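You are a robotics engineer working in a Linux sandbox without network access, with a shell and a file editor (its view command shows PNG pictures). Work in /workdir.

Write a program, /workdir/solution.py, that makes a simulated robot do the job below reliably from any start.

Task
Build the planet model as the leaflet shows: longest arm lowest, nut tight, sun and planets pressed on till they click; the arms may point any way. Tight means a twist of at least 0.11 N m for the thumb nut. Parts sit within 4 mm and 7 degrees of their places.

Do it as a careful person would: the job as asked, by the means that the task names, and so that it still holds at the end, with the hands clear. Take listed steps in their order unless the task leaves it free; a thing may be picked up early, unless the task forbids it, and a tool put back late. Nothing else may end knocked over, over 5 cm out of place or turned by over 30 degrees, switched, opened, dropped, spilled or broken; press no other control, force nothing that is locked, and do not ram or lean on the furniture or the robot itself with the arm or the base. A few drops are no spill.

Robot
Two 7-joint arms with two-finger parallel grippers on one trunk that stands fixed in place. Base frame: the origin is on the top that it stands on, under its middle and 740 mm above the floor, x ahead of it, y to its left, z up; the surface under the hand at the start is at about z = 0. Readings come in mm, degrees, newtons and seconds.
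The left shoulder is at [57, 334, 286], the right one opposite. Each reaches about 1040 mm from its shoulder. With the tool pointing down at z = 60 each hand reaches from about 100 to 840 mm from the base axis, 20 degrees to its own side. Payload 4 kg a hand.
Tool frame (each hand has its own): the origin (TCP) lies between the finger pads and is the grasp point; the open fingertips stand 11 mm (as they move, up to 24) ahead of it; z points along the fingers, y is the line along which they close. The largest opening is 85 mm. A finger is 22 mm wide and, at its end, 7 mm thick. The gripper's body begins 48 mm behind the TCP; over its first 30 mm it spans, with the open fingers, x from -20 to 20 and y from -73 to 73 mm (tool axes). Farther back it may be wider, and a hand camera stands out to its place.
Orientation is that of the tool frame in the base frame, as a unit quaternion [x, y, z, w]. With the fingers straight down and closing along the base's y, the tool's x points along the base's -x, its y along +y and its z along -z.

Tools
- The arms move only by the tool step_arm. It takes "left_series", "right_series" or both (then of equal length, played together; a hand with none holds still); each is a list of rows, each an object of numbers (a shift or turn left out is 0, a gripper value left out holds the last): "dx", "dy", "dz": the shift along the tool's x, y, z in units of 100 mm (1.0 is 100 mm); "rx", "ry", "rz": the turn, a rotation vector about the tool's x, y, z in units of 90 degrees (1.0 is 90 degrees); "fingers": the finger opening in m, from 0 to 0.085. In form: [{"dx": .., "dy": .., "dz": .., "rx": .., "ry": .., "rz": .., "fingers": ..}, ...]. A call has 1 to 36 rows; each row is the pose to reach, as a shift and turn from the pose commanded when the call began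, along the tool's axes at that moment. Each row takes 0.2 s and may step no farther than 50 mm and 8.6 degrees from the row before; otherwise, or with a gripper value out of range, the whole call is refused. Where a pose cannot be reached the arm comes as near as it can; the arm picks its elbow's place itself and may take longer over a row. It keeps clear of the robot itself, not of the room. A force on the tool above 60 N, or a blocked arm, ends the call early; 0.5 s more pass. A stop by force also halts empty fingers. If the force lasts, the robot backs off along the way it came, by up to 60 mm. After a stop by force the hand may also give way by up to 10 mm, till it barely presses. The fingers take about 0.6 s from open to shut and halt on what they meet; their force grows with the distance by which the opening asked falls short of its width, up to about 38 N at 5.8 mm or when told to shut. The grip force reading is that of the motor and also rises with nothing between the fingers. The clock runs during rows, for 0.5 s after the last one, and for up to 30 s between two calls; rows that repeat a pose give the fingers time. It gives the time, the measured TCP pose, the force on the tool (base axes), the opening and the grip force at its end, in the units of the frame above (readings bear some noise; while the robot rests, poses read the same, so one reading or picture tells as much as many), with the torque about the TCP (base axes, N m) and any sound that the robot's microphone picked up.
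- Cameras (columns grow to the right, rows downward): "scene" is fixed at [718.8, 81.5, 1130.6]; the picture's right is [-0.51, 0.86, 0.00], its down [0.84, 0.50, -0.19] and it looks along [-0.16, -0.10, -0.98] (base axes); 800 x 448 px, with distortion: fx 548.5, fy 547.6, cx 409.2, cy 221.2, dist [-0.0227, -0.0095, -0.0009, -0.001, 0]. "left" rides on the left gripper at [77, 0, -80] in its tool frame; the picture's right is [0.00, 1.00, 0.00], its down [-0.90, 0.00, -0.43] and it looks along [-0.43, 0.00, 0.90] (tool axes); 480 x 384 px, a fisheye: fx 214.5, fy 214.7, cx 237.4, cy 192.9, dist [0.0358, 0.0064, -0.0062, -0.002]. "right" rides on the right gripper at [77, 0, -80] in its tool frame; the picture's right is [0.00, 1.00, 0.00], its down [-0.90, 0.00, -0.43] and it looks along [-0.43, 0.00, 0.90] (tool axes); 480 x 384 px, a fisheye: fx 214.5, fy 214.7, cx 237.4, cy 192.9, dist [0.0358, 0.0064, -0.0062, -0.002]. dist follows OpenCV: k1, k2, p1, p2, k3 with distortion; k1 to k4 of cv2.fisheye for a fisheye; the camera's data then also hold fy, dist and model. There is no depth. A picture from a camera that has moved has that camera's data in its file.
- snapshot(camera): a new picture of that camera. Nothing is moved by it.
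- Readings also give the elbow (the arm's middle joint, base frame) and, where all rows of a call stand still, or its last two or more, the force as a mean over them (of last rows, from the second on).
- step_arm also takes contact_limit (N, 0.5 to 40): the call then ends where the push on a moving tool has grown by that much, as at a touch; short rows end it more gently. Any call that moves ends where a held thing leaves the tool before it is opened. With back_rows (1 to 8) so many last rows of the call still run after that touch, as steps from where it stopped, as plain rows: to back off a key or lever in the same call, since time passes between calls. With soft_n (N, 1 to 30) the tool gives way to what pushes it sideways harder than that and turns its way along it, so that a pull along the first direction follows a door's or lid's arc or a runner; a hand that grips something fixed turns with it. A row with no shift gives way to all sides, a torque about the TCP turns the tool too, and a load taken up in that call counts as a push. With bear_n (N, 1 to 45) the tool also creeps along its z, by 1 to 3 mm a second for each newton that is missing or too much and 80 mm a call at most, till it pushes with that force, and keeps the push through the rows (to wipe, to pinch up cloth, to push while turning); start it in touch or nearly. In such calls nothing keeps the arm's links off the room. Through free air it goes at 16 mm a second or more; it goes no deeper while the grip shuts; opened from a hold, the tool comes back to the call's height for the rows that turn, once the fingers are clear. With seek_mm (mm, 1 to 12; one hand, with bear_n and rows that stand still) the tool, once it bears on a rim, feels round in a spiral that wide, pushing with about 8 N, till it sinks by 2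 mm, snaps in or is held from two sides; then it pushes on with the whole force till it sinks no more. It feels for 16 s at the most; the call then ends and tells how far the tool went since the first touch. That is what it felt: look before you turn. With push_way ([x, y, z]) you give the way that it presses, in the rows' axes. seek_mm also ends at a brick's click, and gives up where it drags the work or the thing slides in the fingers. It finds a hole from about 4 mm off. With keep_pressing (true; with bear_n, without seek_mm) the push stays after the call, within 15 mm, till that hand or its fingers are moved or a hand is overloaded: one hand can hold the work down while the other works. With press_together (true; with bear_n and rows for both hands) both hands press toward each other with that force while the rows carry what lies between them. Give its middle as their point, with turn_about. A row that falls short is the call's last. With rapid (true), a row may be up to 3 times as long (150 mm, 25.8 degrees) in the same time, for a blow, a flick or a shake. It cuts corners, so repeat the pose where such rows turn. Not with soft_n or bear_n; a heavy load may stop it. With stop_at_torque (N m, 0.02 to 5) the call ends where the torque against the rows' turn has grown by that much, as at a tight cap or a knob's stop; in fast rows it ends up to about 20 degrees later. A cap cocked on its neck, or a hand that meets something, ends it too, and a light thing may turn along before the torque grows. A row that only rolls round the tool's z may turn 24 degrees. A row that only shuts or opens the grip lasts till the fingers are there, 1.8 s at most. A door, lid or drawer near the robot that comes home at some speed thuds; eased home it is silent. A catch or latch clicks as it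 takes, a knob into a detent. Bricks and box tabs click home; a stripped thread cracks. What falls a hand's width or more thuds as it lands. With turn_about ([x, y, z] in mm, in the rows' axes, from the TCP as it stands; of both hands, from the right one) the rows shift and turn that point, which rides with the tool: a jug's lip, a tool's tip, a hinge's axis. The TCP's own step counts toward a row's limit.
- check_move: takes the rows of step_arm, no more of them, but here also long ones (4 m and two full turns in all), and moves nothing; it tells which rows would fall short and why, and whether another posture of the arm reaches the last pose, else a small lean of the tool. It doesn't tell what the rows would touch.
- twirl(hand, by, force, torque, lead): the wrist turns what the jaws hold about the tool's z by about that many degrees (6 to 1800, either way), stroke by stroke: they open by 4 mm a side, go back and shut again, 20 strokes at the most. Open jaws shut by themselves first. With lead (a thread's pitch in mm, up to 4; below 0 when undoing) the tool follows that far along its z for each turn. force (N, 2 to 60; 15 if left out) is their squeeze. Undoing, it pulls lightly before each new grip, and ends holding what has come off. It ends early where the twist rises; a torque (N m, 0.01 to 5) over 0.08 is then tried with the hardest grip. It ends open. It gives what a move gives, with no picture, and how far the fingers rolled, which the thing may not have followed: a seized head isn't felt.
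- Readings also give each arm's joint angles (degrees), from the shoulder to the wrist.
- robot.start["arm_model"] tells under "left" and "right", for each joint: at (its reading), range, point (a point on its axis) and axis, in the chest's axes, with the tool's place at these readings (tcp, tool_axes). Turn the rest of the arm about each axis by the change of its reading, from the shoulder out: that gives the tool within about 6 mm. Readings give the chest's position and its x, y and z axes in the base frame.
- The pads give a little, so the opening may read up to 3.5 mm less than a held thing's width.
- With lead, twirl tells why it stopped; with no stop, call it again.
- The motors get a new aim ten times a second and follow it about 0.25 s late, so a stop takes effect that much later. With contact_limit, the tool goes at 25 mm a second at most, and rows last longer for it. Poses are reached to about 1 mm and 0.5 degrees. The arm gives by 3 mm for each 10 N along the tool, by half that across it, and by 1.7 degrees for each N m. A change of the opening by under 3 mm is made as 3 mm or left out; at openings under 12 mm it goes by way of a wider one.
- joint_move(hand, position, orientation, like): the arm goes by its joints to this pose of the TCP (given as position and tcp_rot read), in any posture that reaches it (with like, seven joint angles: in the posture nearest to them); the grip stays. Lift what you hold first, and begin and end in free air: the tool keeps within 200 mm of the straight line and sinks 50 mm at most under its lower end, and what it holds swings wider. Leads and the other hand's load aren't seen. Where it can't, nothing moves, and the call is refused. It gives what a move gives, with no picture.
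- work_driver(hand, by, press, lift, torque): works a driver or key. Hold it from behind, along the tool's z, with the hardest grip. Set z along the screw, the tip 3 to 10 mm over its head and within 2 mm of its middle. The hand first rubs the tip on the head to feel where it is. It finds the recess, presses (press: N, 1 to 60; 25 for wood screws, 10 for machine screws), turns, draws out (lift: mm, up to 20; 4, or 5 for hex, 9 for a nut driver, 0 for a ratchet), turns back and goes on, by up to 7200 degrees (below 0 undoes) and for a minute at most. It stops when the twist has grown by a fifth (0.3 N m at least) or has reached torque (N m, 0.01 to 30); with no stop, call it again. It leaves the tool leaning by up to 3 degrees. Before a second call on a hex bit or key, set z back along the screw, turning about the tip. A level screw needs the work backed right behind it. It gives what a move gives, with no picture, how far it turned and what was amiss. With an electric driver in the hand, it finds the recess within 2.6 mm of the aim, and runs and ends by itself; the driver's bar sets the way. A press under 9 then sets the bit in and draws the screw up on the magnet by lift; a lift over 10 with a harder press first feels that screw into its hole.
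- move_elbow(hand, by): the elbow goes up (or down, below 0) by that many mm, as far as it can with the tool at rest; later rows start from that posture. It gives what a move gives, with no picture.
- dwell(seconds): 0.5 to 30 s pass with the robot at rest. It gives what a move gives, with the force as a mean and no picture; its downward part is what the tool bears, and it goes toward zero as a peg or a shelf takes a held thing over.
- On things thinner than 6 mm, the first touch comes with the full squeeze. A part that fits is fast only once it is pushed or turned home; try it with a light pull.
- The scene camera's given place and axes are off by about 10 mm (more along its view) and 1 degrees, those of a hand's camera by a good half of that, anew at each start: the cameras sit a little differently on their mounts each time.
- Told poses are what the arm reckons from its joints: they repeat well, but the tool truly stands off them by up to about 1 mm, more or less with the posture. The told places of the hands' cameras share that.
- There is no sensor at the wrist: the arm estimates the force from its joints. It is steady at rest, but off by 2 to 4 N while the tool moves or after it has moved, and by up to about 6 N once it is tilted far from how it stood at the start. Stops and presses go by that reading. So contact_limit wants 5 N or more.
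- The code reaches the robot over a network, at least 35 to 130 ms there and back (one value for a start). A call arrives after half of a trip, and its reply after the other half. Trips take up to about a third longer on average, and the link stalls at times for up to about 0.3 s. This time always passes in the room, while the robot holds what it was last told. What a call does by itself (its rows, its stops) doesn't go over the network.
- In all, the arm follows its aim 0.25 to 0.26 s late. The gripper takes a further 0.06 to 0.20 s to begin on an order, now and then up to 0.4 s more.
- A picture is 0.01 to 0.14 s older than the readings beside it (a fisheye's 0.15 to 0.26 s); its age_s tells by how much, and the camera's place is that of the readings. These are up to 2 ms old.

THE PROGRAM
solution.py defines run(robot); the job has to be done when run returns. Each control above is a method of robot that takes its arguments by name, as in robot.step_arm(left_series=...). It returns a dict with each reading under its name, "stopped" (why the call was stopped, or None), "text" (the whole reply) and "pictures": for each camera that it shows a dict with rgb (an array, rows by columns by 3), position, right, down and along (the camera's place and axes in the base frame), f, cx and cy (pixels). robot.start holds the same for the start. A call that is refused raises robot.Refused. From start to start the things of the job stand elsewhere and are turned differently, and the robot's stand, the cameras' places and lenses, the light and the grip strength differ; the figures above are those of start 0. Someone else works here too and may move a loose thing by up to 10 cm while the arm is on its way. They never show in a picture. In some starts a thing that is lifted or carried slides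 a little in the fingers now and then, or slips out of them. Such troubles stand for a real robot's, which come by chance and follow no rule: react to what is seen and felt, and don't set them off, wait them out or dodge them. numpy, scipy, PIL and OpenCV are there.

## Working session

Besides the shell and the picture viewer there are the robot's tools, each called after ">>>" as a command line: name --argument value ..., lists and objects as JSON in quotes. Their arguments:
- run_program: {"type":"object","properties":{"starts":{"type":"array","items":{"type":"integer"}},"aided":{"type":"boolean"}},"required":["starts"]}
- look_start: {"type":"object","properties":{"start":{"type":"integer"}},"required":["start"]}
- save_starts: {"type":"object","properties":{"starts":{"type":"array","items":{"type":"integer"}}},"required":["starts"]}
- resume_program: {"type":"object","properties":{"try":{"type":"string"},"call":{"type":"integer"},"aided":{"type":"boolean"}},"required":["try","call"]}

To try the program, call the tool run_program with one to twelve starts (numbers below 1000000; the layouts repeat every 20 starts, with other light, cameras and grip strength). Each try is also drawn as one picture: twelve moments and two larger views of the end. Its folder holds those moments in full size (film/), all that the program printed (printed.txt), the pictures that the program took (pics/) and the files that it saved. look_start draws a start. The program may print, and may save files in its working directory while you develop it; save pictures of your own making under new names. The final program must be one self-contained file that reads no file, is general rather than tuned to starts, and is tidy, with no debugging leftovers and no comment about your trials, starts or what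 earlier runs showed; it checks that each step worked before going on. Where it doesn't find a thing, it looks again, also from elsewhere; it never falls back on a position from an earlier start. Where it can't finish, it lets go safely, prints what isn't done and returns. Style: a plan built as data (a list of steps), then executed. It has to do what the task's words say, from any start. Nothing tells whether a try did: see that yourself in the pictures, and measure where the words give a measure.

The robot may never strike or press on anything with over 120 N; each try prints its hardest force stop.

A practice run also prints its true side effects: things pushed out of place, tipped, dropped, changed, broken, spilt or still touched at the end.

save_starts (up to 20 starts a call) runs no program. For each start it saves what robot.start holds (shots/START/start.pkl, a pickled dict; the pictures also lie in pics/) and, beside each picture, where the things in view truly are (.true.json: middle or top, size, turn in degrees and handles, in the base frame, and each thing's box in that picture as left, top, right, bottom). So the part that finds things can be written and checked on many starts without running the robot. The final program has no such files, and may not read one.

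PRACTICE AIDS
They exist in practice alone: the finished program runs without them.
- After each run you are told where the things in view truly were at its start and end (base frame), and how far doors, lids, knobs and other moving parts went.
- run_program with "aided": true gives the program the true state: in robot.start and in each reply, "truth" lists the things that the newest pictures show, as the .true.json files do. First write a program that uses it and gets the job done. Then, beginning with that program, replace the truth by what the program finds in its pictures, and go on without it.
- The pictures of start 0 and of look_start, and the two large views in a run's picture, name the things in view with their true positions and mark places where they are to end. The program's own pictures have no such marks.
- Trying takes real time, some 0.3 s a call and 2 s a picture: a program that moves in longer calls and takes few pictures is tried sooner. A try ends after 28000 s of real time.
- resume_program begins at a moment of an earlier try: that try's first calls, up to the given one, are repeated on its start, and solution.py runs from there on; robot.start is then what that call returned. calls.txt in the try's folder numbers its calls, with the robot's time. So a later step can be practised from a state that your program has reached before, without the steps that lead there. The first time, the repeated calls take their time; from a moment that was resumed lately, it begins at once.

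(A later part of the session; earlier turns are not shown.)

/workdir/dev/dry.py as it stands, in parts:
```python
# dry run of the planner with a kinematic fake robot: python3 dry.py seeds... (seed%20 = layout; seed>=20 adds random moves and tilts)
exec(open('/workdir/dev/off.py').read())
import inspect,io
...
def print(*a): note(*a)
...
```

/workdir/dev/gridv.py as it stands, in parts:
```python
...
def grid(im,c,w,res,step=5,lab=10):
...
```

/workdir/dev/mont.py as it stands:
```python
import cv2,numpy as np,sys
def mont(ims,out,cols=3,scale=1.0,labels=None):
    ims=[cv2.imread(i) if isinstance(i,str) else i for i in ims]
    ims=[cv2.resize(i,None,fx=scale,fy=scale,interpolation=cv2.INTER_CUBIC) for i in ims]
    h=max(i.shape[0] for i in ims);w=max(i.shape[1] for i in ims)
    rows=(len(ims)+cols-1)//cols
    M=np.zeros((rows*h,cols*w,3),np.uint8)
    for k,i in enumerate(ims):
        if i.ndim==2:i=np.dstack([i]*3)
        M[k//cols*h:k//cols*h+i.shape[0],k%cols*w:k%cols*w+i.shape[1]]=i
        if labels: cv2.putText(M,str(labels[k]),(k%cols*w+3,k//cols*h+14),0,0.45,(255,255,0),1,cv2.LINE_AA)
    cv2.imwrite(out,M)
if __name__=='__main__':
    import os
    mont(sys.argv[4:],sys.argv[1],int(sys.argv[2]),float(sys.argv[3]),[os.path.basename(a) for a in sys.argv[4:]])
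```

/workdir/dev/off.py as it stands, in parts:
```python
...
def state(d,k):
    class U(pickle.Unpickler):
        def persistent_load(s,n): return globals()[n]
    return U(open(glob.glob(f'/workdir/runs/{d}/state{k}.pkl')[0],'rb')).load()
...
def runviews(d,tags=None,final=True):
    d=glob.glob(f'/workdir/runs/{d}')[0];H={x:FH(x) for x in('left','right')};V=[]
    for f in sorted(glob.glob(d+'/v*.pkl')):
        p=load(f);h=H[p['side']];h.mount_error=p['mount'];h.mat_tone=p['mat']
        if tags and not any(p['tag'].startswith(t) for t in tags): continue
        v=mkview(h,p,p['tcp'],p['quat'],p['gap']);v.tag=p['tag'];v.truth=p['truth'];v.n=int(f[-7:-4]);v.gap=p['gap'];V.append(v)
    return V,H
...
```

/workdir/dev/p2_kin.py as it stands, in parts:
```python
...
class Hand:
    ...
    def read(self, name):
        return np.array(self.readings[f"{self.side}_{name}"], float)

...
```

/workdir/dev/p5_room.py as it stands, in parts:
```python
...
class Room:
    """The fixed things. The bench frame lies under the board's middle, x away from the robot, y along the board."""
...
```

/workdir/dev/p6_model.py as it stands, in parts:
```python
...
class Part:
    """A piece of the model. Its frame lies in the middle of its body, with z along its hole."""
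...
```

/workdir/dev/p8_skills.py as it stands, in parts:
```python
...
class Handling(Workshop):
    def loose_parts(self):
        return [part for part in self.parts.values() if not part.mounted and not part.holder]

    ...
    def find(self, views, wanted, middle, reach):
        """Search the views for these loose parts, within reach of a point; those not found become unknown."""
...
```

>>> run_program --starts '[104,106,107,110,111,112,115,117,113,118,119,102]' --aided true

```text
start 104: the program ran to its end; ended at 1900 s after 1251 calls; force stops 0; side effects: none; picture: runs/033_start104/film.png
truly, at the start (base frame, mm): planet model base middle [480.0, 80.0, 74.0], turned 90.0 degrees; planet arm middle [379.0, -185.0, 52.0], turned 90.0 degrees; planet arm middle [437.0, -151.0, 47.0], turned -90.0 degrees; planet arm middle [563.0, -386.0, 35.0], turned -21.0 degrees; planet arm middle [553.0, -119.0, 38.0], turned -90.0 degrees; planet arm middle [611.0, -242.0, 34.0], turned 90.0 degrees; planet arm middle [212.0, 339.0, 21.0], turned 130.0 degrees; planet arm middle [371.0, 471.0, 25.0], turned 95.0 degrees; planet arm middle [654.0, -67.0, 19.0], turned -114.0 degrees; brass collar middle [564.0, 356.0, 14.0], turned 130.0 degrees; model neptune ball middle [375.0, 338.0, 18.0], turned 114.0 degrees; model uranus ball middle [586.0, 413.0, 18.0], turned -57.0 degrees; model saturn ball middle [416.0, 232.0, 20.0], turned 75.0 degrees; model jupiter ball middle [649.0, 82.0, 23.0], turned -54.0 degrees; model mars ball middle [457.0, 409.0, 15.0], turned -77.0 degrees; model earth ball middle [280.0, 220.0, 9.0], turned -136.0 degrees
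truly, at the end (base frame, mm): planet model base middle [480.0, 79.0, 74.0], turned 90.0 degrees; planet arm middle [501.0, 170.0, 72.0], turned 77.0 degrees; planet arm middle [456.0, 2.0, 76.0], turned -107.0 degrees; planet arm middle [420.0, 104.0, 81.0], turned 157.0 degrees; planet arm middle [495.0, 33.0, 85.0], turned -72.0 degrees; planet arm middle [454.0, 54.0, 90.0], turned -136.0 degrees; planet arm middle [487.0, 105.0, 94.0], turned 76.0 degrees; planet arm middle [496.0, 73.0, 99.0], turned -20.0 degrees; planet arm middle [472.0, 81.0, 103.0], turned 164.0 degrees; brass collar middle [480.0, 79.0, 106.0], turned 153.0 degrees; model neptune ball middle [526.0, 279.0, 120.0], turned -74.0 degrees; model uranus ball middle [427.0, -94.0, 120.0], turned -76.0 degrees; model saturn ball middle [342.0, 137.0, 122.0], turned 66.0 degrees; model jupiter ball middle [517.0, -31.0, 125.0], turned -3.0 degrees; model mars ball middle [414.0, 15.0, 117.0], turned -137.0 degrees; model earth ball middle [498.0, 150.0, 119.0], turned 124.0 degrees
1900 end 1251 calls 178 views

start 106: the program ran to its end; ended at 2082 s after 1432 calls; force stops 0; side effects: none; picture: runs/033_start106/film.png
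truly, at the start (base frame, mm): planet model base middle [426.0, 11.0, 74.0], turned 44.0 degrees; planet arm middle [206.0, -108.0, 52.0], turned 45.0 degrees; planet arm middle [271.0, -125.0, 47.0], turned -135.0 degrees; planet arm middle [269.0, -210.0, 43.0], turned 45.0 degrees; planet arm middle [376.0, -184.0, 38.0], turned -135.0 degrees; planet arm middle [252.0, -363.0, 34.0], turned -178.0 degrees; planet arm middle [522.0, 213.0, 29.0], turned -52.0 degrees; planet arm middle [610.0, 358.0, 24.0], turned -61.0 degrees; planet arm middle [621.0, -97.0, 17.0], turned -79.0 degrees; brass collar middle [589.0, -29.0, 14.0], turned -16.0 degrees; model neptune ball middle [715.0, 308.0, 18.0], turned 179.0 degrees; model uranus ball middle [696.0, 83.0, 18.0], turned -123.0 degrees; model saturn ball middle [667.0, 233.0, 20.0], turned -18.0 degrees; model jupiter ball middle [619.0, 100.0, 23.0], turned 18.0 degrees; model mars ball middle [462.0, 383.0, 7.0], turned 83.0 degrees; model earth ball middle [531.0, 102.0, 17.0], turned -143.0 degrees
truly, at the end (base frame, mm): planet model base middle [426.0, 11.0, 74.0], turned 44.0 degrees; planet arm middle [473.0, -69.0, 72.0], turned -60.0 degrees; planet arm middle [353.0, -24.0, 76.0], turned -155.0 degrees; planet arm middle [437.0, 76.0, 81.0], turned 81.0 degrees; planet arm middle [399.0, -29.0, 85.0], turned -123.0 degrees; planet arm middle [448.0, -18.0, 90.0], turned -54.0 degrees; planet arm middle [412.0, 34.0, 94.0], turned 122.0 degrees; planet arm middle [410.0, 5.0, 99.0], turned -160.0 degrees; planet arm middle [424.0, 3.0, 103.0], turned -105.0 degrees; model neptune ball middle [529.0, -166.0, 120.0], turned -86.0 degrees; model uranus ball middle [263.0, -67.0, 120.0], turned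 136.0 degrees; model saturn ball middle [450.0, 159.0, 122.0], turned -58.0 degrees; model jupiter ball middle [363.0, -86.0, 125.0], turned 168.0 degrees; model mars ball middle [480.0, -63.0, 117.0], turned 154.0 degrees; model earth ball middle [387.0, 73.0, 119.0], turned 159.0 degrees; model venus ball middle [375.0, -8.0, 118.0], turned -166.0 degrees
411   Saturn arm caught on the post, 55 mm above its place
1738   Neptune did not find its pin
1846   Neptune did not find its pin
2082 end 1432 calls 205 views

start 107: the program ran to its end; ended at 1740 s after 1192 calls; force stops 0; side effects: none; picture: runs/033_start107/film.png
truly, at the start (base frame, mm): planet model base middle [467.0, 0.0, 74.0], turned 45.0 degrees; planet arm middle [208.0, -116.0, 52.0], turned 45.0 degrees; planet arm middle [273.0, -133.0, 47.0], turned -135.0 degrees; planet arm middle [270.0, -217.0, 43.0], turned 45.0 degrees; planet arm middle [378.0, -192.0, 38.0], turned -135.0 degrees; planet arm middle [320.0, -352.0, 34.0], turned -81.0 degrees; planet arm middle [510.0, 186.0, 29.0], turned 45.0 degrees; planet arm middle [606.0, 282.0, 25.0], turned 45.0 degrees; planet arm middle [549.0, -160.0, 20.0], turned 60.0 degrees; brass collar middle [790.0, 93.0, 14.0], turned 104.0 degrees; model neptune ball middle [531.0, 336.0, 10.0], turned 168.0 degrees; model uranus ball middle [666.0, -79.0, 10.0], turned -83.0 degrees; model saturn ball middle [646.0, 206.0, 20.0], turned -104.0 degrees; model jupiter ball middle [831.0, 136.0, 23.0], turned 101.0 degrees; model mars ball middle [645.0, 346.0, 15.0], turned -106.0 degrees; model earth ball middle [518.0, 123.0, 17.0], turned -150.0 degrees
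truly, at the end (base frame, mm): planet model base middle [467.0, 0.0, 74.0], turned 45.0 degrees; planet arm middle [375.0, -10.0, 72.0], turned -174.0 degrees; planet arm middle [397.0, -40.0, 76.0], turned -151.0 degrees; planet arm middle [404.0, 16.0, 81.0], turned 166.0 degrees; planet arm middle [443.0, -43.0, 85.0], turned -119.0 degrees; planet arm middle [432.0, -8.0, 90.0], turned -167.0 degrees; planet arm middle [456.0, 24.0, 94.0], turned 115.0 degrees; planet arm middle [476.0, -15.0, 99.0], turned -60.0 degrees; planet arm middle [473.0, 6.0, 103.0], turned 48.0 degrees; brass collar middle [467.0, 0.0, 106.0], turned 77.0 degrees; model neptune ball middle [264.0, -21.0, 120.0], turned -153.0 degrees; model uranus ball middle [309.0, -88.0, 120.0], turned -22.0 degrees; model saturn ball middle [322.0, 37.0, 122.0], turned -53.0 degrees; model jupiter ball middle [410.0, -102.0, 125.0], turned -180.0 degrees; model mars ball middle [378.0, -21.0, 117.0], turned -124.0 degrees; model earth ball middle [437.0, 66.0, 119.0], turned -169.0 degrees
1740 end 1192 calls 179 views

start 110: the program ran to its end; ended at 1825 s after 1272 calls; force stops 0; side effects: none; picture: runs/033_start110/film.png
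truly, at the start (base frame, mm): planet model base middle [480.0, 80.0, 74.0], turned 90.0 degrees; planet arm middle [379.0, -185.0, 52.0], turned 90.0 degrees; planet arm middle [437.0, -151.0, 47.0], turned -90.0 degrees; planet arm middle [457.0, -389.0, 39.0], turned -83.0 degrees; planet arm middle [553.0, -119.0, 38.0], turned -90.0 degrees; planet arm middle [584.0, -390.0, 26.0], turned -123.0 degrees; planet arm middle [379.0, 242.0, 29.0], turned 90.0 degrees; planet arm middle [333.0, 367.0, 25.0], turned -167.0 degrees; planet arm middle [643.0, -26.0, 20.0], turned 11.0 degrees; brass collar middle [644.0, 364.0, 14.0], turned -150.0 degrees; model neptune ball middle [307.0, 232.0, 10.0], turned 138.0 degrees; model uranus ball middle [506.0, 288.0, 18.0], turned -58.0 degrees; model saturn ball middle [446.0, 343.0, 20.0], turned 158.0 degrees; model jupiter ball middle [497.0, 227.0, 23.0], turned 174.0 degrees; model mars ball middle [459.0, 443.0, 16.0], turned -54.0 degrees; model earth ball middle [385.0, 471.0, 17.0], turned 60.0 degrees
truly, at the end (base frame, mm): planet model base middle [480.0, 80.0, 74.0], turned 90.0 degrees; planet arm middle [418.0, 12.0, 72.0], turned -132.0 degrees; planet arm middle [466.0, 1.0, 76.0], turned -101.0 degrees; planet arm middle [422.0, 50.0, 81.0], turned -152.0 degrees; planet arm middle [498.0, 35.0, 85.0], turned -68.0 degrees; planet arm middle [445.0, 88.0, 90.0], turned 168.0 degrees; planet arm middle [465.0, 58.0, 94.0], turned -124.0 degrees; planet arm middle [498.0, 77.0, 99.0], turned -10.0 degrees; planet arm middle [477.0, 88.0, 103.0], turned 113.0 degrees; brass collar middle [480.0, 80.0, 106.0], turned 149.0 degrees; model neptune ball middle [342.0, -71.0, 120.0], turned 19.0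 degrees; model uranus ball middle [447.0, -97.0, 120.0], turned 32.0 degrees; model saturn ball middle [348.0, 10.0, 122.0], turned -173.0 degrees; model jupiter ball middle [523.0, -27.0, 125.0], turned -116.0 degrees; model mars ball middle [390.0, 99.0, 117.0], turned 36.0 degrees; model earth ball middle [439.0, 20.0, 119.0], turned -151.0 degrees
1825 end 1272 calls 191 views

start 111: the program did not end by itself; ended at 125 s after 93 calls; force stops 0; side effects: none; picture: runs/033_start111/film.png
truly, at the start (base frame, mm): planet model base middle [480.0, -20.0, 74.0], turned 90.0 degrees; planet arm middle [379.0, -285.0, 52.0], turned 90.0 degrees; planet arm middle [437.0, -251.0, 47.0], turned -90.0 degrees; planet arm middle [464.0, -524.0, 35.0], turned -76.0 degrees; planet arm middle [553.0, -219.0, 38.0], turned -90.0 degrees; planet arm middle [563.0, -332.0, 34.0], turned -179.0 degrees; planet arm middle [379.0, 142.0, 29.0], turned 90.0 degrees; planet arm middle [301.0, 333.0, 20.0], turned -176.0 degrees; planet arm middle [642.0, -217.0, 20.0], turned -155.0 degrees; brass collar middle [661.0, 207.0, 10.0], turned -118.0 degrees; model neptune ball middle [434.0, 92.0, 18.0], turned -105.0 degrees; model uranus ball middle [582.0, 379.0, 18.0], turned 98.0 degrees; model saturn ball middle [323.0, 240.0, 12.0], turned 48.0 degrees; model jupiter ball middle [606.0, 168.0, 23.0], turned 49.0 degrees; model mars ball middle [389.0, 250.0, 15.0], turned -6.0 degrees; model earth ball middle [420.0, 310.0, 17.0], turned 149.0 degrees
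truly, at the end (base frame, mm): planet model base middle [480.0, -20.0, 74.0], turned 90.0 degrees; planet arm middle [379.0, -285.0, 52.0], turned 90.0 degrees; planet arm middle [437.0, -251.0, 47.0], turned -90.0 degrees; planet arm middle [464.0, -524.0, 35.0], turned -76.0 degrees; planet arm middle [553.0, -219.0, 38.0], turned -90.0 degrees; planet arm middle [563.0, -332.0, 34.0], turned -179.0 degrees; planet arm middle [379.0, 142.0, 29.0], turned 90.0 degrees; planet arm middle [301.0, 333.0, 20.0], turned -176.0 degrees; planet arm middle [642.0, -217.0, 20.0], turned -155.0 degrees; brass collar middle [661.0, 207.0, 10.0], turned -118.0 degrees; model neptune ball middle [434.0, 92.0, 18.0], turned -105.0 degrees; model uranus ball middle [582.0, 379.0, 18.0], turned 98.0 degrees; model saturn ball middle [323.0, 240.0, 12.0], turned 48.0 degrees; model jupiter ball middle [606.0, 168.0, 23.0], turned 49.0 degrees; model mars ball middle [389.0, 250.0, 15.0], turned -6.0 degrees; model earth ball middle [420.0, 310.0, 17.0], turned 149.0 degrees

start 112: the program ran to its end; ended at 3196 s after 2333 calls; force stops 0; side effects: none; picture: runs/033_start112/film.png
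truly, at the start (base frame, mm): planet model base middle [480.0, 80.0, 74.0], turned 90.0 degrees; planet arm middle [379.0, -185.0, 52.0], turned 90.0 degrees; planet arm middle [437.0, -151.0, 47.0], turned -90.0 degrees; planet arm middle [495.0, -213.0, 43.0], turned 90.0 degrees; planet arm middle [621.0, -222.0, 48.0], turned -157.0 degrees; planet arm middle [614.0, -380.0, 26.0], turned -24.0 degrees; planet arm middle [379.0, 242.0, 29.0], turned 90.0 degrees; planet arm middle [290.0, 301.0, 17.0], turned -4.0 degrees; planet arm middle [647.0, -64.0, 22.0], turned 170.0 degrees; brass collar middle [525.0, 282.0, 14.0], turned -88.0 degrees; model neptune ball middle [449.0, 360.0, 18.0], turned 150.0 degrees; model uranus ball middle [639.0, 262.0, 18.0], turned -32.0 degrees; model saturn ball middle [239.0, 400.0, 12.0], turned 1.0 degrees; model jupiter ball middle [605.0, 318.0, 23.0], turned 147.0 degrees; model mars ball middle [372.0, 455.0, 15.0], turned 90.0 degrees; model earth ball middle [430.0, 210.0, 17.0], turned -163.0 degrees
truly, at the end (base frame, mm): planet model base middle [480.0, 80.0, 74.0], turned 90.0 degrees; planet arm middle [514.0, -7.0, 72.0], turned -69.0 degrees; planet arm middle [444.0, 8.0, 76.0], turned -117.0 degrees; planet arm middle [423.0, 47.0, 81.0], turned -150.0 degrees; planet arm middle [433.0, 91.0, 85.0], turned 167.0 degrees; planet arm middle [496.0, 47.0, 90.0], turned -63.0 degrees; planet arm middle [488.0, 106.0, 94.0], turned 73.0 degrees; planet arm middle [464.0, 73.0, 99.0], turned -157.0 degrees; planet arm middle [488.0, 78.0, 103.0], turned -10.0 degrees; brass collar middle [480.0, 80.0, 106.0], turned -175.0 degrees; model neptune ball middle [555.0, -111.0, 120.0], turned -80.0 degrees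; model uranus ball middle [399.0, -82.0, 120.0], turned 75.0 degrees; model saturn ball middle [350.0, 5.0, 122.0], turned -58.0 degrees; model jupiter ball middle [367.0, 106.0, 125.0], turned -102.0 degrees; model mars ball middle [521.0, -2.0, 117.0], turned -81.0 degrees; model earth ball middle [502.0, 150.0, 119.0], turned -28.0 degrees
256   Uranus arm caught on the post, 63 mm above its place
360   the right hand did not get there: stopped in row 1 (right hand): the held thing left the tool; the commanded pose is now the measured one
363   Jupiter arm slipped out of the fingers
675   nut is not to be seen at its place
696   nut is not to be seen at its place
855   nut is nowhere to be seen
886   nut is not to be seen at its place
1038   nut is nowhere to be seen
1065   nut is not to be seen at its place
1226   nut is nowhere to be seen
1556   Mercury did not find its pin
1597   the fingers met something beside Mercury
2163   Venus did not find its pin
2364   Earth did not find its pin
3196 end 2333 calls 389 views

start 115: the program ran to its end; ended at 2116 s after 1496 calls; force stops 0; side effects: none; picture: runs/033_start115/film.png
truly, at the start (base frame, mm): planet model base middle [480.0, 80.0, 74.0], turned 90.0 degrees; planet arm middle [379.0, -185.0, 52.0], turned 90.0 degrees; planet arm middle [437.0, -151.0, 47.0], turned -90.0 degrees; planet arm middle [495.0, -213.0, 43.0], turned 90.0 degrees; planet arm middle [553.0, -119.0, 38.0], turned -90.0 degrees; planet arm middle [617.0, -287.0, 34.0], turned 55.0 degrees; planet arm middle [349.0, 148.0, 29.0], turned 82.0 degrees; planet arm middle [424.0, 451.0, 25.0], turned -2.0 degrees; planet arm middle [639.0, -27.0, 20.0], turned 14.0 degrees; brass collar middle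 [623.0, 446.0, 14.0], turned -120.0 degrees; model neptune ball middle [379.0, 252.0, 18.0], turned -12.0 degrees; model uranus ball middle [675.0, 114.0, 9.0], turned -164.0 degrees; model saturn ball middle [202.0, 344.0, 12.0], turned 11.0 degrees; model jupiter ball middle [569.0, 381.0, 23.0], turned 75.0 degrees; model mars ball middle [290.0, 342.0, 7.0], turned 98.0 degrees; model earth ball middle [455.0, 274.0, 17.0], turned 51.0 degrees
truly, at the end (base frame, mm): planet model base middle [480.0, 80.0, 74.0], turned 90.0 degrees; planet arm middle [542.0, 148.0, 72.0], turned 48.0 degrees; planet arm middle [444.0, 7.0, 76.0], turned -116.0 degrees; planet arm middle [545.0, 70.0, 81.0], turned -8.0 degrees; planet arm middle [495.0, 34.0, 85.0], turned -71.0 degrees; planet arm middle [467.0, 114.0, 90.0], turned 111.0 degrees; planet arm middle [454.0, 74.0, 94.0], turned -168.0 degrees; planet arm middle [497.0, 83.0, 99.0], turned 13.0 degrees; planet arm middle [479.0, 71.0, 103.0], turned -97.0 degrees; brass collar middle [480.0, 79.0, 106.0], turned -84.0 degrees; model neptune ball middle [617.0, 232.0, 120.0], turned -132.0 degrees; model uranus ball middle [400.0, -83.0, 120.0], turned 43.0 degrees; model saturn ball middle [628.0, 59.0, 122.0], turned 168.0 degrees; model jupiter ball middle [517.0, -30.0, 125.0], turned 165.0 degrees; model mars ball middle [447.0, 165.0, 117.0], turned 58.0 degrees; model earth ball middle [409.0, 64.0, 119.0], turned 141.0 degrees
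290   Uranus arm caught on the post, 64 mm above its place
453   the fingers shut to 19 mm instead of holding Mars arm
478   the fingers shut to 19 mm instead of holding Mars arm
515   the fingers shut to 19 mm instead of holding Mars arm
718   the fingers shut to 0 mm instead of holding collar
2116 end 1496 calls 216 views

start 117: the program ran to its end; ended at 1820 s after 1230 calls; force stops 0; side effects: none; picture: runs/033_start117/film.png
truly, at the start (base frame, mm): planet model base middle [480.0, -20.0, 74.0], turned 90.0 degrees; planet arm middle [379.0, -285.0, 52.0], turned 90.0 degrees; planet arm middle [437.0, -251.0, 47.0], turned -90.0 degrees; planet arm middle [494.0, -464.0, 43.0], turned -65.0 degrees; planet arm middle [553.0, -219.0, 38.0], turned -90.0 degrees; planet arm middle [611.0, -342.0, 34.0], turned 90.0 degrees; planet arm middle [379.0, 142.0, 29.0], turned 90.0 degrees; planet arm middle [379.0, 277.0, 25.0], turned 90.0 degrees; planet arm middle [622.0, -218.0, 20.0], turned -90.0 degrees; brass collar middle [477.0, 293.0, 14.0], turned 113.0 degrees; model neptune ball middle [375.0, 349.0, 18.0], turned -165.0 degrees; model uranus ball middle [497.0, 243.0, 18.0], turned 78.0 degrees; model saturn ball middle [344.0, 46.0, 20.0], turned -138.0 degrees; model jupiter ball middle [590.0, 323.0, 23.0], turned 69.0 degrees; model mars ball middle [281.0, 270.0, 7.0], turned -21.0 degrees; model earth ball middle [351.0, -118.0, 17.0], turned 43.0 degrees
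truly, at the end (base frame, mm): planet model base middle [480.0, -20.0, 74.0], turned 90.0 degrees; planet arm middle [565.0, -57.0, 72.0], turned -24.0 degrees; planet arm middle [456.0, -97.0, 76.0], turned -107.0 degrees; planet arm middle [544.0, -5.0, 81.0], turned 13.0 degrees; planet arm middle [493.0, -67.0, 85.0], turned -74.0 degrees; planet arm middle [444.0, -29.0, 90.0], turned -166.0 degrees; planet arm middle [470.0, 5.0, 94.0], turned 111.0 degrees; planet arm middle [496.0, -26.0, 99.0], turned -18.0 degrees; planet arm middle [471.0, -19.0, 103.0], turned 171.0 degrees; brass collar middle [480.0, -20.0, 106.0], turned 155.0 degrees; model neptune ball middle [667.0, -102.0, 120.0], turned -125.0 degrees; model uranus ball middle [426.0, -193.0, 120.0], turned -62.0 degrees; model saturn ball middle [626.0, 14.0, 122.0], turned -47.0 degrees; model jupiter ball middle [512.0, -132.0, 125.0], turned -80.0 degrees; model mars ball middle [391.0, -43.0, 117.0], turned -50.0 degrees; model earth ball middle [454.0, 48.0, 119.0], turned -25.0 degrees
1351   Saturn did not find its pin
1820 end 1230 calls 184 views

start 113: the program ran to its end; ended at 2084 s after 1390 calls; force stops 0; side effects: none; picture: runs/033_start113/film.png
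truly, at the start (base frame, mm): planet model base middle [480.0, -20.0, 74.0], turned 90.0 degrees; planet arm middle [379.0, -285.0, 52.0], turned 90.0 degrees; planet arm middle [437.0, -251.0, 47.0], turned -90.0 degrees; planet arm middle [495.0, -313.0, 43.0], turned 90.0 degrees; planet arm middle [553.0, -219.0, 38.0], turned -90.0 degrees; planet arm middle [479.0, -487.0, 26.0], turned -146.0 degrees; planet arm middle [329.0, 71.0, 27.0], turned 91.0 degrees; planet arm middle [434.0, 289.0, 25.0], turned -71.0 degrees; planet arm middle [641.0, -193.0, 20.0], turned 59.0 degrees; brass collar middle [641.0, 23.0, 14.0], turned 165.0 degrees; model neptune ball middle [349.0, 349.0, 18.0], turned 161.0 degrees; model uranus ball middle [510.0, 205.0, 18.0], turned -159.0 degrees; model saturn ball middle [390.0, 182.0, 20.0], turned -75.0 degrees; model jupiter ball middle [539.0, 369.0, 23.0], turned -50.0 degrees; model mars ball middle [426.0, 109.0, 15.0], turned -99.0 degrees; model earth ball middle [299.0, 220.0, 9.0], turned -159.0 degrees
truly, at the end (base frame, mm): planet model base middle [480.0, -20.0, 74.0], turned 90.0 degrees; planet arm middle [533.0, 56.0, 72.0], turned 55.0 degrees; planet arm middle [450.0, -96.0, 76.0], turned -112.0 degrees; planet arm middle [420.0, -46.0, 81.0], turned -157.0 degrees; planet arm middle [488.0, -68.0, 85.0], turned -81.0 degrees; planet arm middle [457.0, -49.0, 90.0], turned -128.0 degrees; planet arm middle [456.0, -9.0, 94.0], turned 154.0 degrees; planet arm middle [498.0, -22.0, 99.0], turned -6.0 degrees; planet arm middle [481.0, -12.0, 103.0], turned 85.0 degrees; brass collar middle [480.0, -20.0, 106.0], turned -91.0 degrees; model neptune ball middle [597.0, 148.0, 120.0], turned 51.0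 degrees; model uranus ball middle [412.0, -188.0, 120.0], turned -108.0 degrees; model saturn ball middle [342.0, -78.0, 122.0], turned -139.0 degrees; model jupiter ball middle [498.0, -135.0, 125.0], turned 59.0 degrees; model mars ball middle [423.0, -93.0, 117.0], turned -59.0 degrees; model earth ball middle [414.0, 11.0, 119.0], turned 180.0 degrees
790   nut is nowhere to be seen
2084 end 1390 calls 230 views

start 118: the program ran to its end; ended at 2875 s after 1842 calls; force stops 0; side effects: mercury on the floor; picture: runs/033_start118/film.png
truly, at the start (base frame, mm): planet model base middle [480.0, -20.0, 74.0], turned 90.0 degrees; planet arm middle [317.0, -374.0, 46.0], turned -89.0 degrees; planet arm middle [437.0, -251.0, 47.0], turned -90.0 degrees; planet arm middle [530.0, -524.0, 35.0], turned -106.0 degrees; planet arm middle [553.0, -219.0, 38.0], turned -90.0 degrees; planet arm middle [611.0, -342.0, 34.0], turned 90.0 degrees; planet arm middle [410.0, 157.0, 29.0], turned 38.0 degrees; planet arm middle [389.0, 284.0, 25.0], turned -176.0 degrees; planet arm middle [662.0, -141.0, 18.0], turned 22.0 degrees; brass collar middle [665.0, 199.0, 10.0], turned -86.0 degrees; model neptune ball middle [368.0, 342.0, 18.0], turned -28.0 degrees; model uranus ball middle [574.0, 333.0, 18.0], turned -35.0 degrees; model saturn ball middle [208.0, 287.0, 12.0], turned 138.0 degrees; model jupiter ball middle [605.0, -64.0, 23.0], turned -53.0 degrees; model mars ball middle [295.0, 208.0, 7.0], turned -176.0 degrees; model earth ball middle [420.0, 373.0, 17.0], turned -50.0 degrees
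truly, at the end (base frame, mm): planet model base middle [480.0, -20.0, 74.0], turned 90.0 degrees; planet arm middle [521.0, 64.0, 72.0], turned 64.0 degrees; planet arm middle [429.0, -83.0, 76.0], turned -128.0 degrees; planet arm middle [422.0, 11.0, 81.0], turned 152.0 degrees; planet arm middle [433.0, -33.0, 85.0], turned -164.0 degrees; planet arm middle [471.0, -55.0, 90.0], turned -104.0 degrees; planet arm middle [472.0, 5.0, 94.0], turned 109.0 degrees; planet arm middle [493.0, -32.0, 99.0], turned -44.0 degrees; planet arm middle [472.0, -21.0, 103.0], turned -168.0 degrees; brass collar middle [480.0, -20.0, 106.0], turned 28.0 degrees; model neptune ball middle [368.0, 342.0, 18.0], turned -28.0 degrees; model uranus ball middle [574.0, 333.0, 18.0], turned -35.0 degrees; model saturn ball middle [208.0, 287.0, 12.0], turned 138.0 degrees; model jupiter ball middle [636.0, -55.0, 22.0], turned 38.0 degrees; model mars ball middle [295.0, 208.0, 7.0], turned -176.0 degrees; model earth ball middle [420.0, 373.0, 17.0], turned -50.0 degrees
532   the right hand did not get there: stopped in row 1 (right hand): the held thing left the tool; the commanded pose is now the measured one
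535   Mercury arm slipped out of the fingers
1238   Mercury is nowhere to be seen
1466   Mercury is nowhere to be seen
1705   Mercury is nowhere to be seen
1932   Mercury is nowhere to be seen
2172   Mercury is nowhere to be seen
2403   Mercury is nowhere to be seen
2637   Mercury is nowhere to be seen
2859   Mercury is nowhere to be seen
2875 NOT done: press Mercury on
2875 NOT done: press Venus on
2875 NOT done: press Earth on
2875 NOT done: press Mars on
2875 NOT done: press Jupiter on
2875 NOT done: press Saturn on
2875 NOT done: press Uranus on
2875 NOT done: press Neptune on
2875 NOT done: press the sun on
2875 end 1842 calls 407 views

start 119: the program ran to its end; ended at 1938 s after 1290 calls; force stops 0; side effects: none; picture: runs/033_start119/film.png
truly, at the start (base frame, mm): planet model base middle [430.0, -70.0, 74.0], turned 90.0 degrees; planet arm middle [329.0, -335.0, 52.0], turned 90.0 degrees; planet arm middle [387.0, -301.0, 47.0], turned -90.0 degrees; planet arm middle [455.0, -542.0, 38.0], turned -64.0 degrees; planet arm middle [503.0, -269.0, 38.0], turned -90.0 degrees; planet arm middle [561.0, -391.0, 34.0], turned 90.0 degrees; planet arm middle [329.0, 92.0, 29.0], turned 90.0 degrees; planet arm middle [323.0, 246.0, 25.0], turned -173.0 degrees; planet arm middle [580.0, 16.0, 20.0], turned 83.0 degrees; brass collar middle [605.0, 140.0, 11.0], turned -157.0 degrees; model neptune ball middle [245.0, 216.0, 10.0], turned -122.0 degrees; model uranus ball middle [460.0, 359.0, 10.0], turned 124.0 degrees; model saturn ball middle [409.0, 148.0, 20.0], turned 90.0 degrees; model jupiter ball middle [546.0, -49.0, 23.0], turned 95.0 degrees; model mars ball middle [358.0, 168.0, 15.0], turned 176.0 degrees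; model earth ball middle [403.0, 42.0, 17.0], turned 50.0 degrees
truly, at the end (base frame, mm): planet model base middle [430.0, -70.0, 74.0], turned 90.0 degrees; planet arm middle [476.0, 10.0, 72.0], turned 60.0 degrees; planet arm middle [406.0, -148.0, 76.0], turned -108.0 degrees; planet arm middle [486.0, -105.0, 81.0], turned -32.0 degrees; planet arm middle [439.0, -118.0, 85.0], turned -79.0 degrees; planet arm middle [394.0, -66.0, 90.0], turned 173.0 degrees; planet arm middle [443.0, -46.0, 94.0], turned 62.0 degrees; planet arm middle [422.0, -86.0, 99.0], turned -117.0 degrees; planet arm middle [439.0, -72.0, 103.0], turned -9.0 degrees; brass collar middle [430.0, -70.0, 106.0], turned -161.0 degrees; model neptune ball middle [532.0, 107.0, 120.0], turned -161.0 degrees; model uranus ball middle [375.0, -243.0, 120.0], turned -90.0 degrees; model saturn ball middle [557.0, -150.0, 122.0], turned -30.0 degrees; model jupiter ball middle [452.0, -184.0, 125.0], turned -177.0 degrees; model mars ball middle [339.0, -60.0, 117.0], turned 158.0 degrees; model earth ball middle [464.0, -6.0, 119.0], turned -158.0 degrees
1938 end 1290 calls 183 views

start 102: the program ran to its end; ended at 2148 s after 1486 calls; force stops 0; side effects: none; picture: runs/033_start102/film.png
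truly, at the start (base frame, mm): planet model base middle [480.0, -20.0, 74.0], turned 90.0 degrees; planet arm middle [379.0, -285.0, 52.0], turned 90.0 degrees; planet arm middle [437.0, -251.0, 47.0], turned -90.0 degrees; planet arm middle [345.0, -485.0, 35.0], turned -164.0 degrees; planet arm middle [620.0, -188.0, 38.0], turned 5.0 degrees; planet arm middle [625.0, -443.0, 30.0], turned 55.0 degrees; planet arm middle [379.0, 142.0, 29.0], turned 90.0 degrees; planet arm middle [340.0, 371.0, 25.0], turned -172.0 degrees; planet arm middle [638.0, 19.0, 20.0], turned 0.0 degrees; brass collar middle [662.0, 181.0, 10.0], turned -83.0 degrees; model neptune ball middle [422.0, 231.0, 18.0], turned -93.0 degrees; model uranus ball middle [471.0, 406.0, 9.0], turned 43.0 degrees; model saturn ball middle [362.0, 280.0, 20.0], turned -114.0 degrees; model jupiter ball middle [600.0, 372.0, 23.0], turned 177.0 degrees; model mars ball middle [413.0, 293.0, 15.0], turned -24.0 degrees; model earth ball middle [352.0, -40.0, 17.0], turned -93.0 degrees
truly, at the end (base frame, mm): planet model base middle [480.0, -21.0, 74.0], turned 90.0 degrees; planet arm middle [489.0, 72.0, 72.0], turned 85.0 degrees; planet arm middle [441.0, -92.0, 76.0], turned -119.0 degrees; planet arm middle [508.0, 38.0, 81.0], turned 65.0 degrees; planet arm middle [509.0, -60.0, 85.0], turned -54.0 degrees; planet arm middle [470.0, -56.0, 90.0], turned -107.0 degrees; planet arm middle [473.0, 5.0, 94.0], turned 106.0 degrees; planet arm middle [494.0, -10.0, 99.0], turned 37.0 degrees; planet arm middle [472.0, -24.0, 103.0], turned -159.0 degrees; brass collar middle [480.0, -21.0, 106.0], turned -130.0 degrees; model neptune ball middle [500.0, 183.0, 120.0], turned -104.0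 degrees; model uranus ball middle [393.0, -179.0, 120.0], turned 25.0 degrees; model saturn ball middle [544.0, 115.0, 122.0], turned 107.0 degrees; model jupiter ball middle [548.0, -115.0, 125.0], turned 137.0 degrees; model mars ball middle [454.0, -109.0, 117.0], turned 78.0 degrees; model earth ball middle [460.0, 49.0, 119.0], turned -132.0 degrees
2148 end 1486 calls 205 views
```

View /workdir/runs/033_start104/film.png

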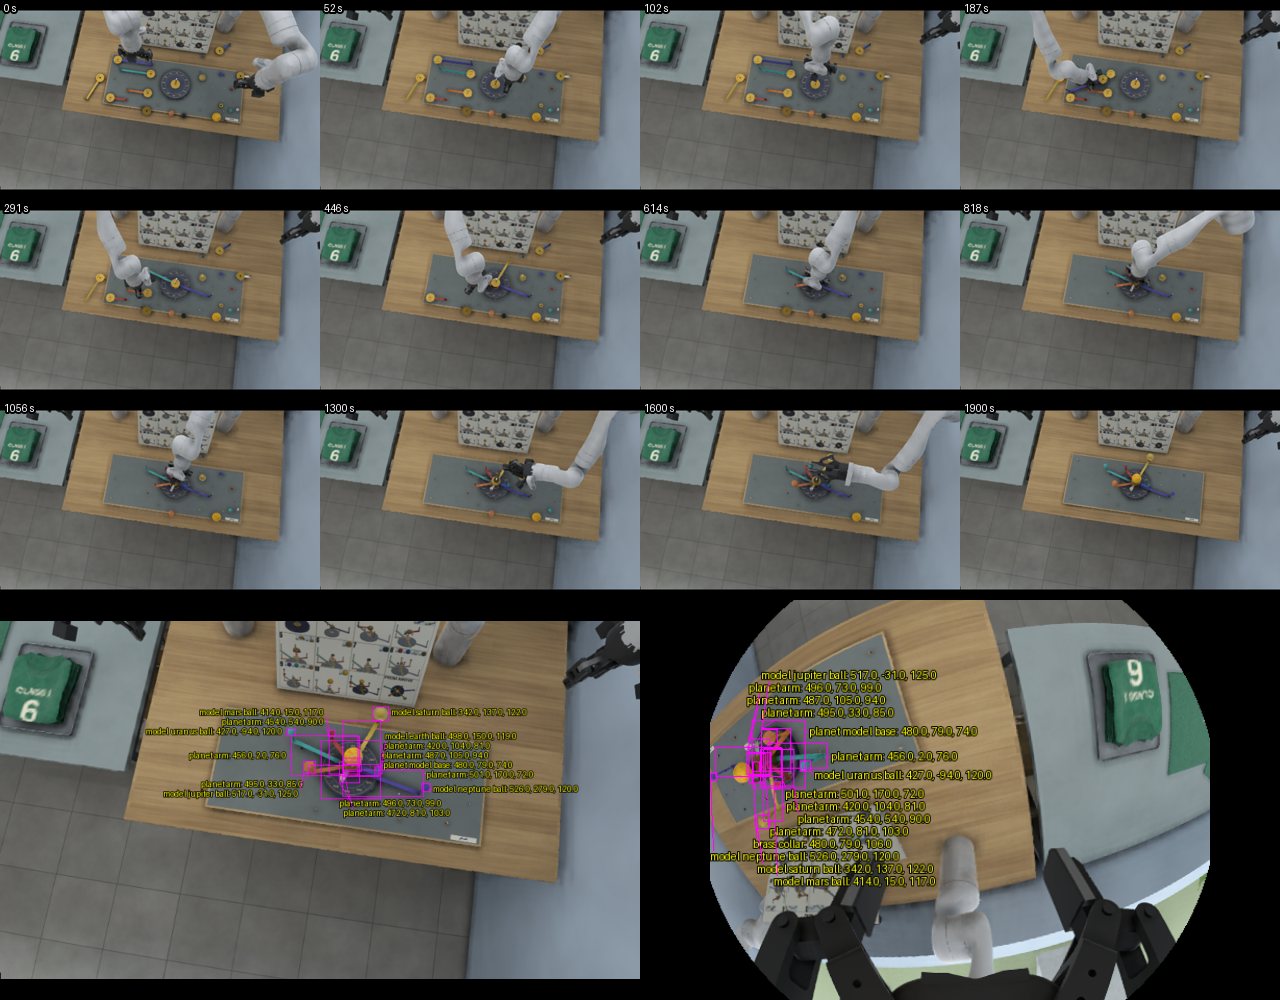

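```bash
cd /workdir/dev; cp ../solution.py old/solution_033.py; cat /tmp/d2.txt; cat lg.sh pr.sh; tail -30 ../runs/033_start111/log.txt | cut -c1-220; cat ../runs/033_start111/printed.txt | tail
```

```text
4 OK t1448 cpu29 {} j6=15(stock) miss=0(end) wall=79(Earth arm) arms=129(Neptune)
24 OK t1691 cpu51 {'sun': 3} j6=2(sun) miss=0(end) wall=60(sun) arms=129(Neptune)
#!/bin/bash
# lg.sh run from to [full]
f=$(ls -d /workdir/runs/$1/ | head -1)log.txt
awk -v a=${2:-0} -v b=${3:-99999} '$1+0>=a && $1+0<=b' $f | sed -e 's/\[\[.*\]\]//' -e "s/{'[lr][a-z_]*': /{/" -e 's/  */ /g' | if [ -z "$4" ]; then grep -v " #\| view "; else cat; fi | cut -c1-${W:-220}
./lg.sh $1 ${2:-0} ${3:-99999} f | grep "'contact': 6\|bear_n\| truth \|aim_ball.*->\|inspect_socket.*->\|PRINT" | sed "s/the force on the tool.*//; s/\[ *-\?[0-9]* -\?[0-9]* -\?[0-9]* .*dr.*//; s/, 'push_wa': 3//; s/step_ //; s/\.0//g; s/the [a-z]* tool went since the first touch//; s/stopped in row.*//" | awk '/ truth /{sub(/^[0-9]* truth/,""); printf "%s", $0; next} {printf "\n%s", $0}' | sed "s/'del base', //; s/'[A-Za-z ]*', \[/[/g; s/,//g" | cut -c1-${W:-200}
98       #72 r step_ {'right_s': 6} p=[353.8 -22.1 189.6] F=[-0.2  0.7 -0.4] gap=85.2 [] [ 45  23  -2 101   1  56 -36] dr6 wall323
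99       #73 r step_ {'right_s': 5} p=[290.3 -61.  206.2] F=[0.1 0.9 0. ] gap=85.2 [] [ 39  14 -12 112   3  55  -3] dr16 wall331
100      view 22
102       #76 r step_ {'right_s': 7} p=[569.9 -52.9 203.8] F=[-1.6  1.6 -0.9] gap=85.2 [] [27 42 -3 64  2 74 -1] dr8 wall250
103      view 23
105       #79 r step_ {'right_s': 6} p=[ 565.8 -267.8  206.7] F=[-0.3  0.1 -0.4] gap=85.2 [] [ 8 32  2 82 -1 66  1] dr5 wall294
106      view 24
109       #82 r step_ {'right_s': 7} p=[ 282.6 -272.6  206.2] F=[-1.   1.2 -0.3] gap=85.2 [] [ 12  -2  -2 130   0  53   1] dr1 wall264
110      view 25
112       #85 r step_ {'right_s': 7} p=[ 284.5 -474.6  206. ] F=[-0.9  1.5 -0.2] gap=85.2 [] [-13   2  22 126  -1  52   2] dr6 wall264
113      view 26
118       #88 r step_ {'right_s': 9} p=[ 480.8 -266.4  215.5] F=[-0.8  1.3  0.3] gap=85.2 [] [12 21  5 98 -2 61  3] dr11 wall300
121       #89 r step_ {'right_s': 8} p=[527.4 -93.7 199.3] F=[-2.   1.3  0.3] gap=85.2 [] [26 34 -2 79  1 67 -1] dr4 wall284
123       #90 r step_ {'right_s': 8} p=[ 576.2 -438.   203.6] F=[-0.2  1.  -0.2] gap=85.2 [] [-7 34  9 78 -6 68  5] dr22 wall239
124       #91 r step_ {'right_s': 1} p=[ 568.4 -481.8  206.5] F=[-1.4  0.5  0.2] gap=85.2 [] [-10  34  11  78  -6  68   5] dr26 wall226
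125      view 27
125    search Neptune arm scores 0.73 q 0.92 <[ 378.8 -378.4   12.9] tilt2@166 x@90>
125    search Uranus arm scores 0.76 0.30 q 0.94 <[ 437.3 -170.6   11.9] tilt1@-70 x@-90>
125    search Saturn arm scores 0.53 0.13 0.13 q 0.87 <[ 448.5 -460.7    5. ] tilt1@-150 x@-76>
125    search Jupiter arm scores 0.73 0.17 q 0.89 <[ 552.9 -170.3   13.4] tilt2@97 x@-90>
125    search Mars arm scores 0.85 q 0.88 <[ 599.9 -331.5   12.9] tilt0@-179 x@-179>
125    search Earth arm scores 0.69 q 0.89 <[379.4 114.8  14.1] tilt2@146 x@90>
125    search Venus arm scores 0.68 q 0.82 <[319.8 333.5  10.5] tilt6@176 x@-177>
125    search Mercury arm scores 0.68 0.38 0.25 q 0.90 <[ 649.7 -213.3   13.3] tilt1@-161 x@-155>
125    search sun scores 0.94 q 0.99 <[624.7  -1.3  31.1] tilt0@125 x@-0>
125    search Neptune scores 0.98 q 0.97 <[433.8  91.7  19.8] tilt0@11 x@0>
125    search Uranus scores 0.95 q 0.93 <[582.2 378.1  18. ] tilt0@81 x@0>
125    search Saturn scores 0.75 0.45 0.26 q 0.81 <[323.7 239.8  13.5] tilt2@18 x@-0>
125    search Jupiter scores 0.97 q 0.98 <[606.3 167.4  23.7] tilt0@-49 x@-0>
125    search Mars scores 0.98 0.43 q 0.97 <[389.3 249.6  14.9] tilt0@-77 x@0>
```

```bash
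cd /workdir/runs/033_start111; ls -la --time-style=full-iso | grep -v " v0" | head -20; tail -3 calls.txt; ls -la --time-style=full-iso ../033_start1*/log.txt; free -m; cat /sys/fs/cgroup/memory.max /sys/fs/cgroup/memory.events /sys/fs/cgroup/memory.peak 2>/dev/null; dmesg 2>/dev/null | tail -5; df -h /workdir | tail -1
cat > /tmp/a.py <<'E'
exec(open('/workdir/dev/off.py').read())
import resource
mem=lambda:resource.getrusage(resource.RUSAGE_SELF).ru_maxrss//1024
print('start',mem())
name='033_start111';VV,H=runviews(name);print(len(VV),mem())
b=state(name,-1);b.post=np.array([480,-20,0.])
b.room=Room(VV,b.post,[h.links.column for h in b.hands]+[np.zeros(3)]);print('room',mem())
s=Part.search
def search(self,plan):
    r=s(self,plan);print(self.name,r and r.p.round(),mem(),plan.grid.shape,flush=True);return r
Part.search=search
b.find(VV,b.loose_parts(),b.post,1400);print(mem())
E
python3 /tmp/a.py
```

```text
total 9192
drwxr-xr-x  4 agent agent    4096 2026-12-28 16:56:33.195752478 +0000 .
drwxr-xr-x 80 agent agent    4096 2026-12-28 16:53:15.915743047 +0000 ..
-rw-r--r--  1 agent agent    1705 1970-01-01 00:00:00.000000000 +0000 calls.txt
drwxr-xr-x  2 agent agent    4096 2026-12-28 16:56:32.231752432 +0000 film
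-rw-r--r--  1 agent agent 1369103 1970-01-01 00:00:00.000000000 +0000 film.png
-rw-r--r--  1 agent agent    7622 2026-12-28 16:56:21.935751940 +0000 log.txt
drwxr-xr-x  2 agent agent    4096 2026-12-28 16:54:56.053466697 +0000 pics
-rw-r--r--  1 agent agent       0 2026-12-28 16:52:34.498304674 +0000 printed.txt
-rw-r--r--  1 agent agent  113719 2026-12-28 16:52:34.131294867 +0000 solution.py
-rw-r--r--  1 agent agent   31172 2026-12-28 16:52:35.441071989 +0000 state-1.pkl
91 124.2 s step_arm
92 125.2 s dwell
93 125.3 s snapshot
-rw-r--r-- 1 agent agent 215099 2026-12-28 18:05:41.647970287 +0000 ../033_start102/log.txt
-rw-r--r-- 1 agent agent 177066 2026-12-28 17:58:53.395931283 +0000 ../033_start104/log.txt
-rw-r--r-- 1 agent agent 204731 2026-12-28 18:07:59.543957393 +0000 ../033_start106/log.txt
-rw-r--r-- 1 agent agent 169857 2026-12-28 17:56:01.743923077 +0000 ../033_start107/log.txt
-rw-r--r-- 1 agent agent 178977 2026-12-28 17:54:06.915917588 +0000 ../033_start110/log.txt
-rw-r--r-- 1 agent agent   7622 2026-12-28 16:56:21.935751940 +0000 ../033_start111/log.txt
-rw-r--r-- 1 agent agent 303964 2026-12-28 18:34:52.656034509 +0000 ../033_start112/log.txt
-rw-r--r-- 1 agent agent 187587 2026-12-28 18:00:29.375935872 +0000 ../033_start113/log.txt
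-rw-r--r-- 1 agent agent 214506 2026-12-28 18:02:23.611941333 +0000 ../033_start115/log.txt
-rw-r--r-- 1 agent agent 175508 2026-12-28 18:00:46.368199336 +0000 ../033_start117/log.txt
-rw-r--r-- 1 agent agent 172651 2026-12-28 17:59:17.047932414 +0000 ../033_start118/log.txt
-rw-r--r-- 1 agent agent 183528 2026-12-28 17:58:50.179931130 +0000 ../033_start119/log.txt
               total        used        free      shared  buff/cache   available
Mem:            3987         312        3734          13         128        3674
Swap:              0           0           0
/dev/vda        252G  6.3G   75G   8% /
start 93
28 216
room 261
Neptune arm [ 379. -378.   13.] 457 (466, 875, 3)
Uranus arm [ 437. -171.   12.] 458 (466, 875, 3)
Saturn arm [ 448. -461.    5.] 458 (466, 875, 3)
Jupiter arm [ 553. -170.   13.] 458 (466, 875, 3)
Mars arm [ 600. -332.   13.] 458 (466, 875, 3)
Earth arm [379. 115.  14.] 458 (466, 875, 3)
Venus arm [320. 333.  10.] 458 (466, 875, 3)
Mercury arm [ 650. -213.   13.] 458 (466, 875, 3)
sun [625.  -1.  31.] 473 (466, 875, 3)
Neptune [434.  92.  20.] 473 (466, 875, 3)
Uranus [582. 378.  18.] 473 (466, 875, 3)
Saturn [324. 240.  13.] 473 (466, 875, 3)
Jupiter [606. 167.  24.] 473 (466, 875, 3)
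Mars [389. 250.  15.] 473 (466, 875, 3)
Earth [420. 309.  18.] 473 (466, 875, 3)
Venus [515. 230.  16.] 473 (466, 875, 3)
collar [660. 208.   4.] 473 (466, 875, 3)
nut [521. 310.  14.] 473 (466, 875, 3)
Mercury [623.  93.  15.] 473 (466, 875, 3)
473
```

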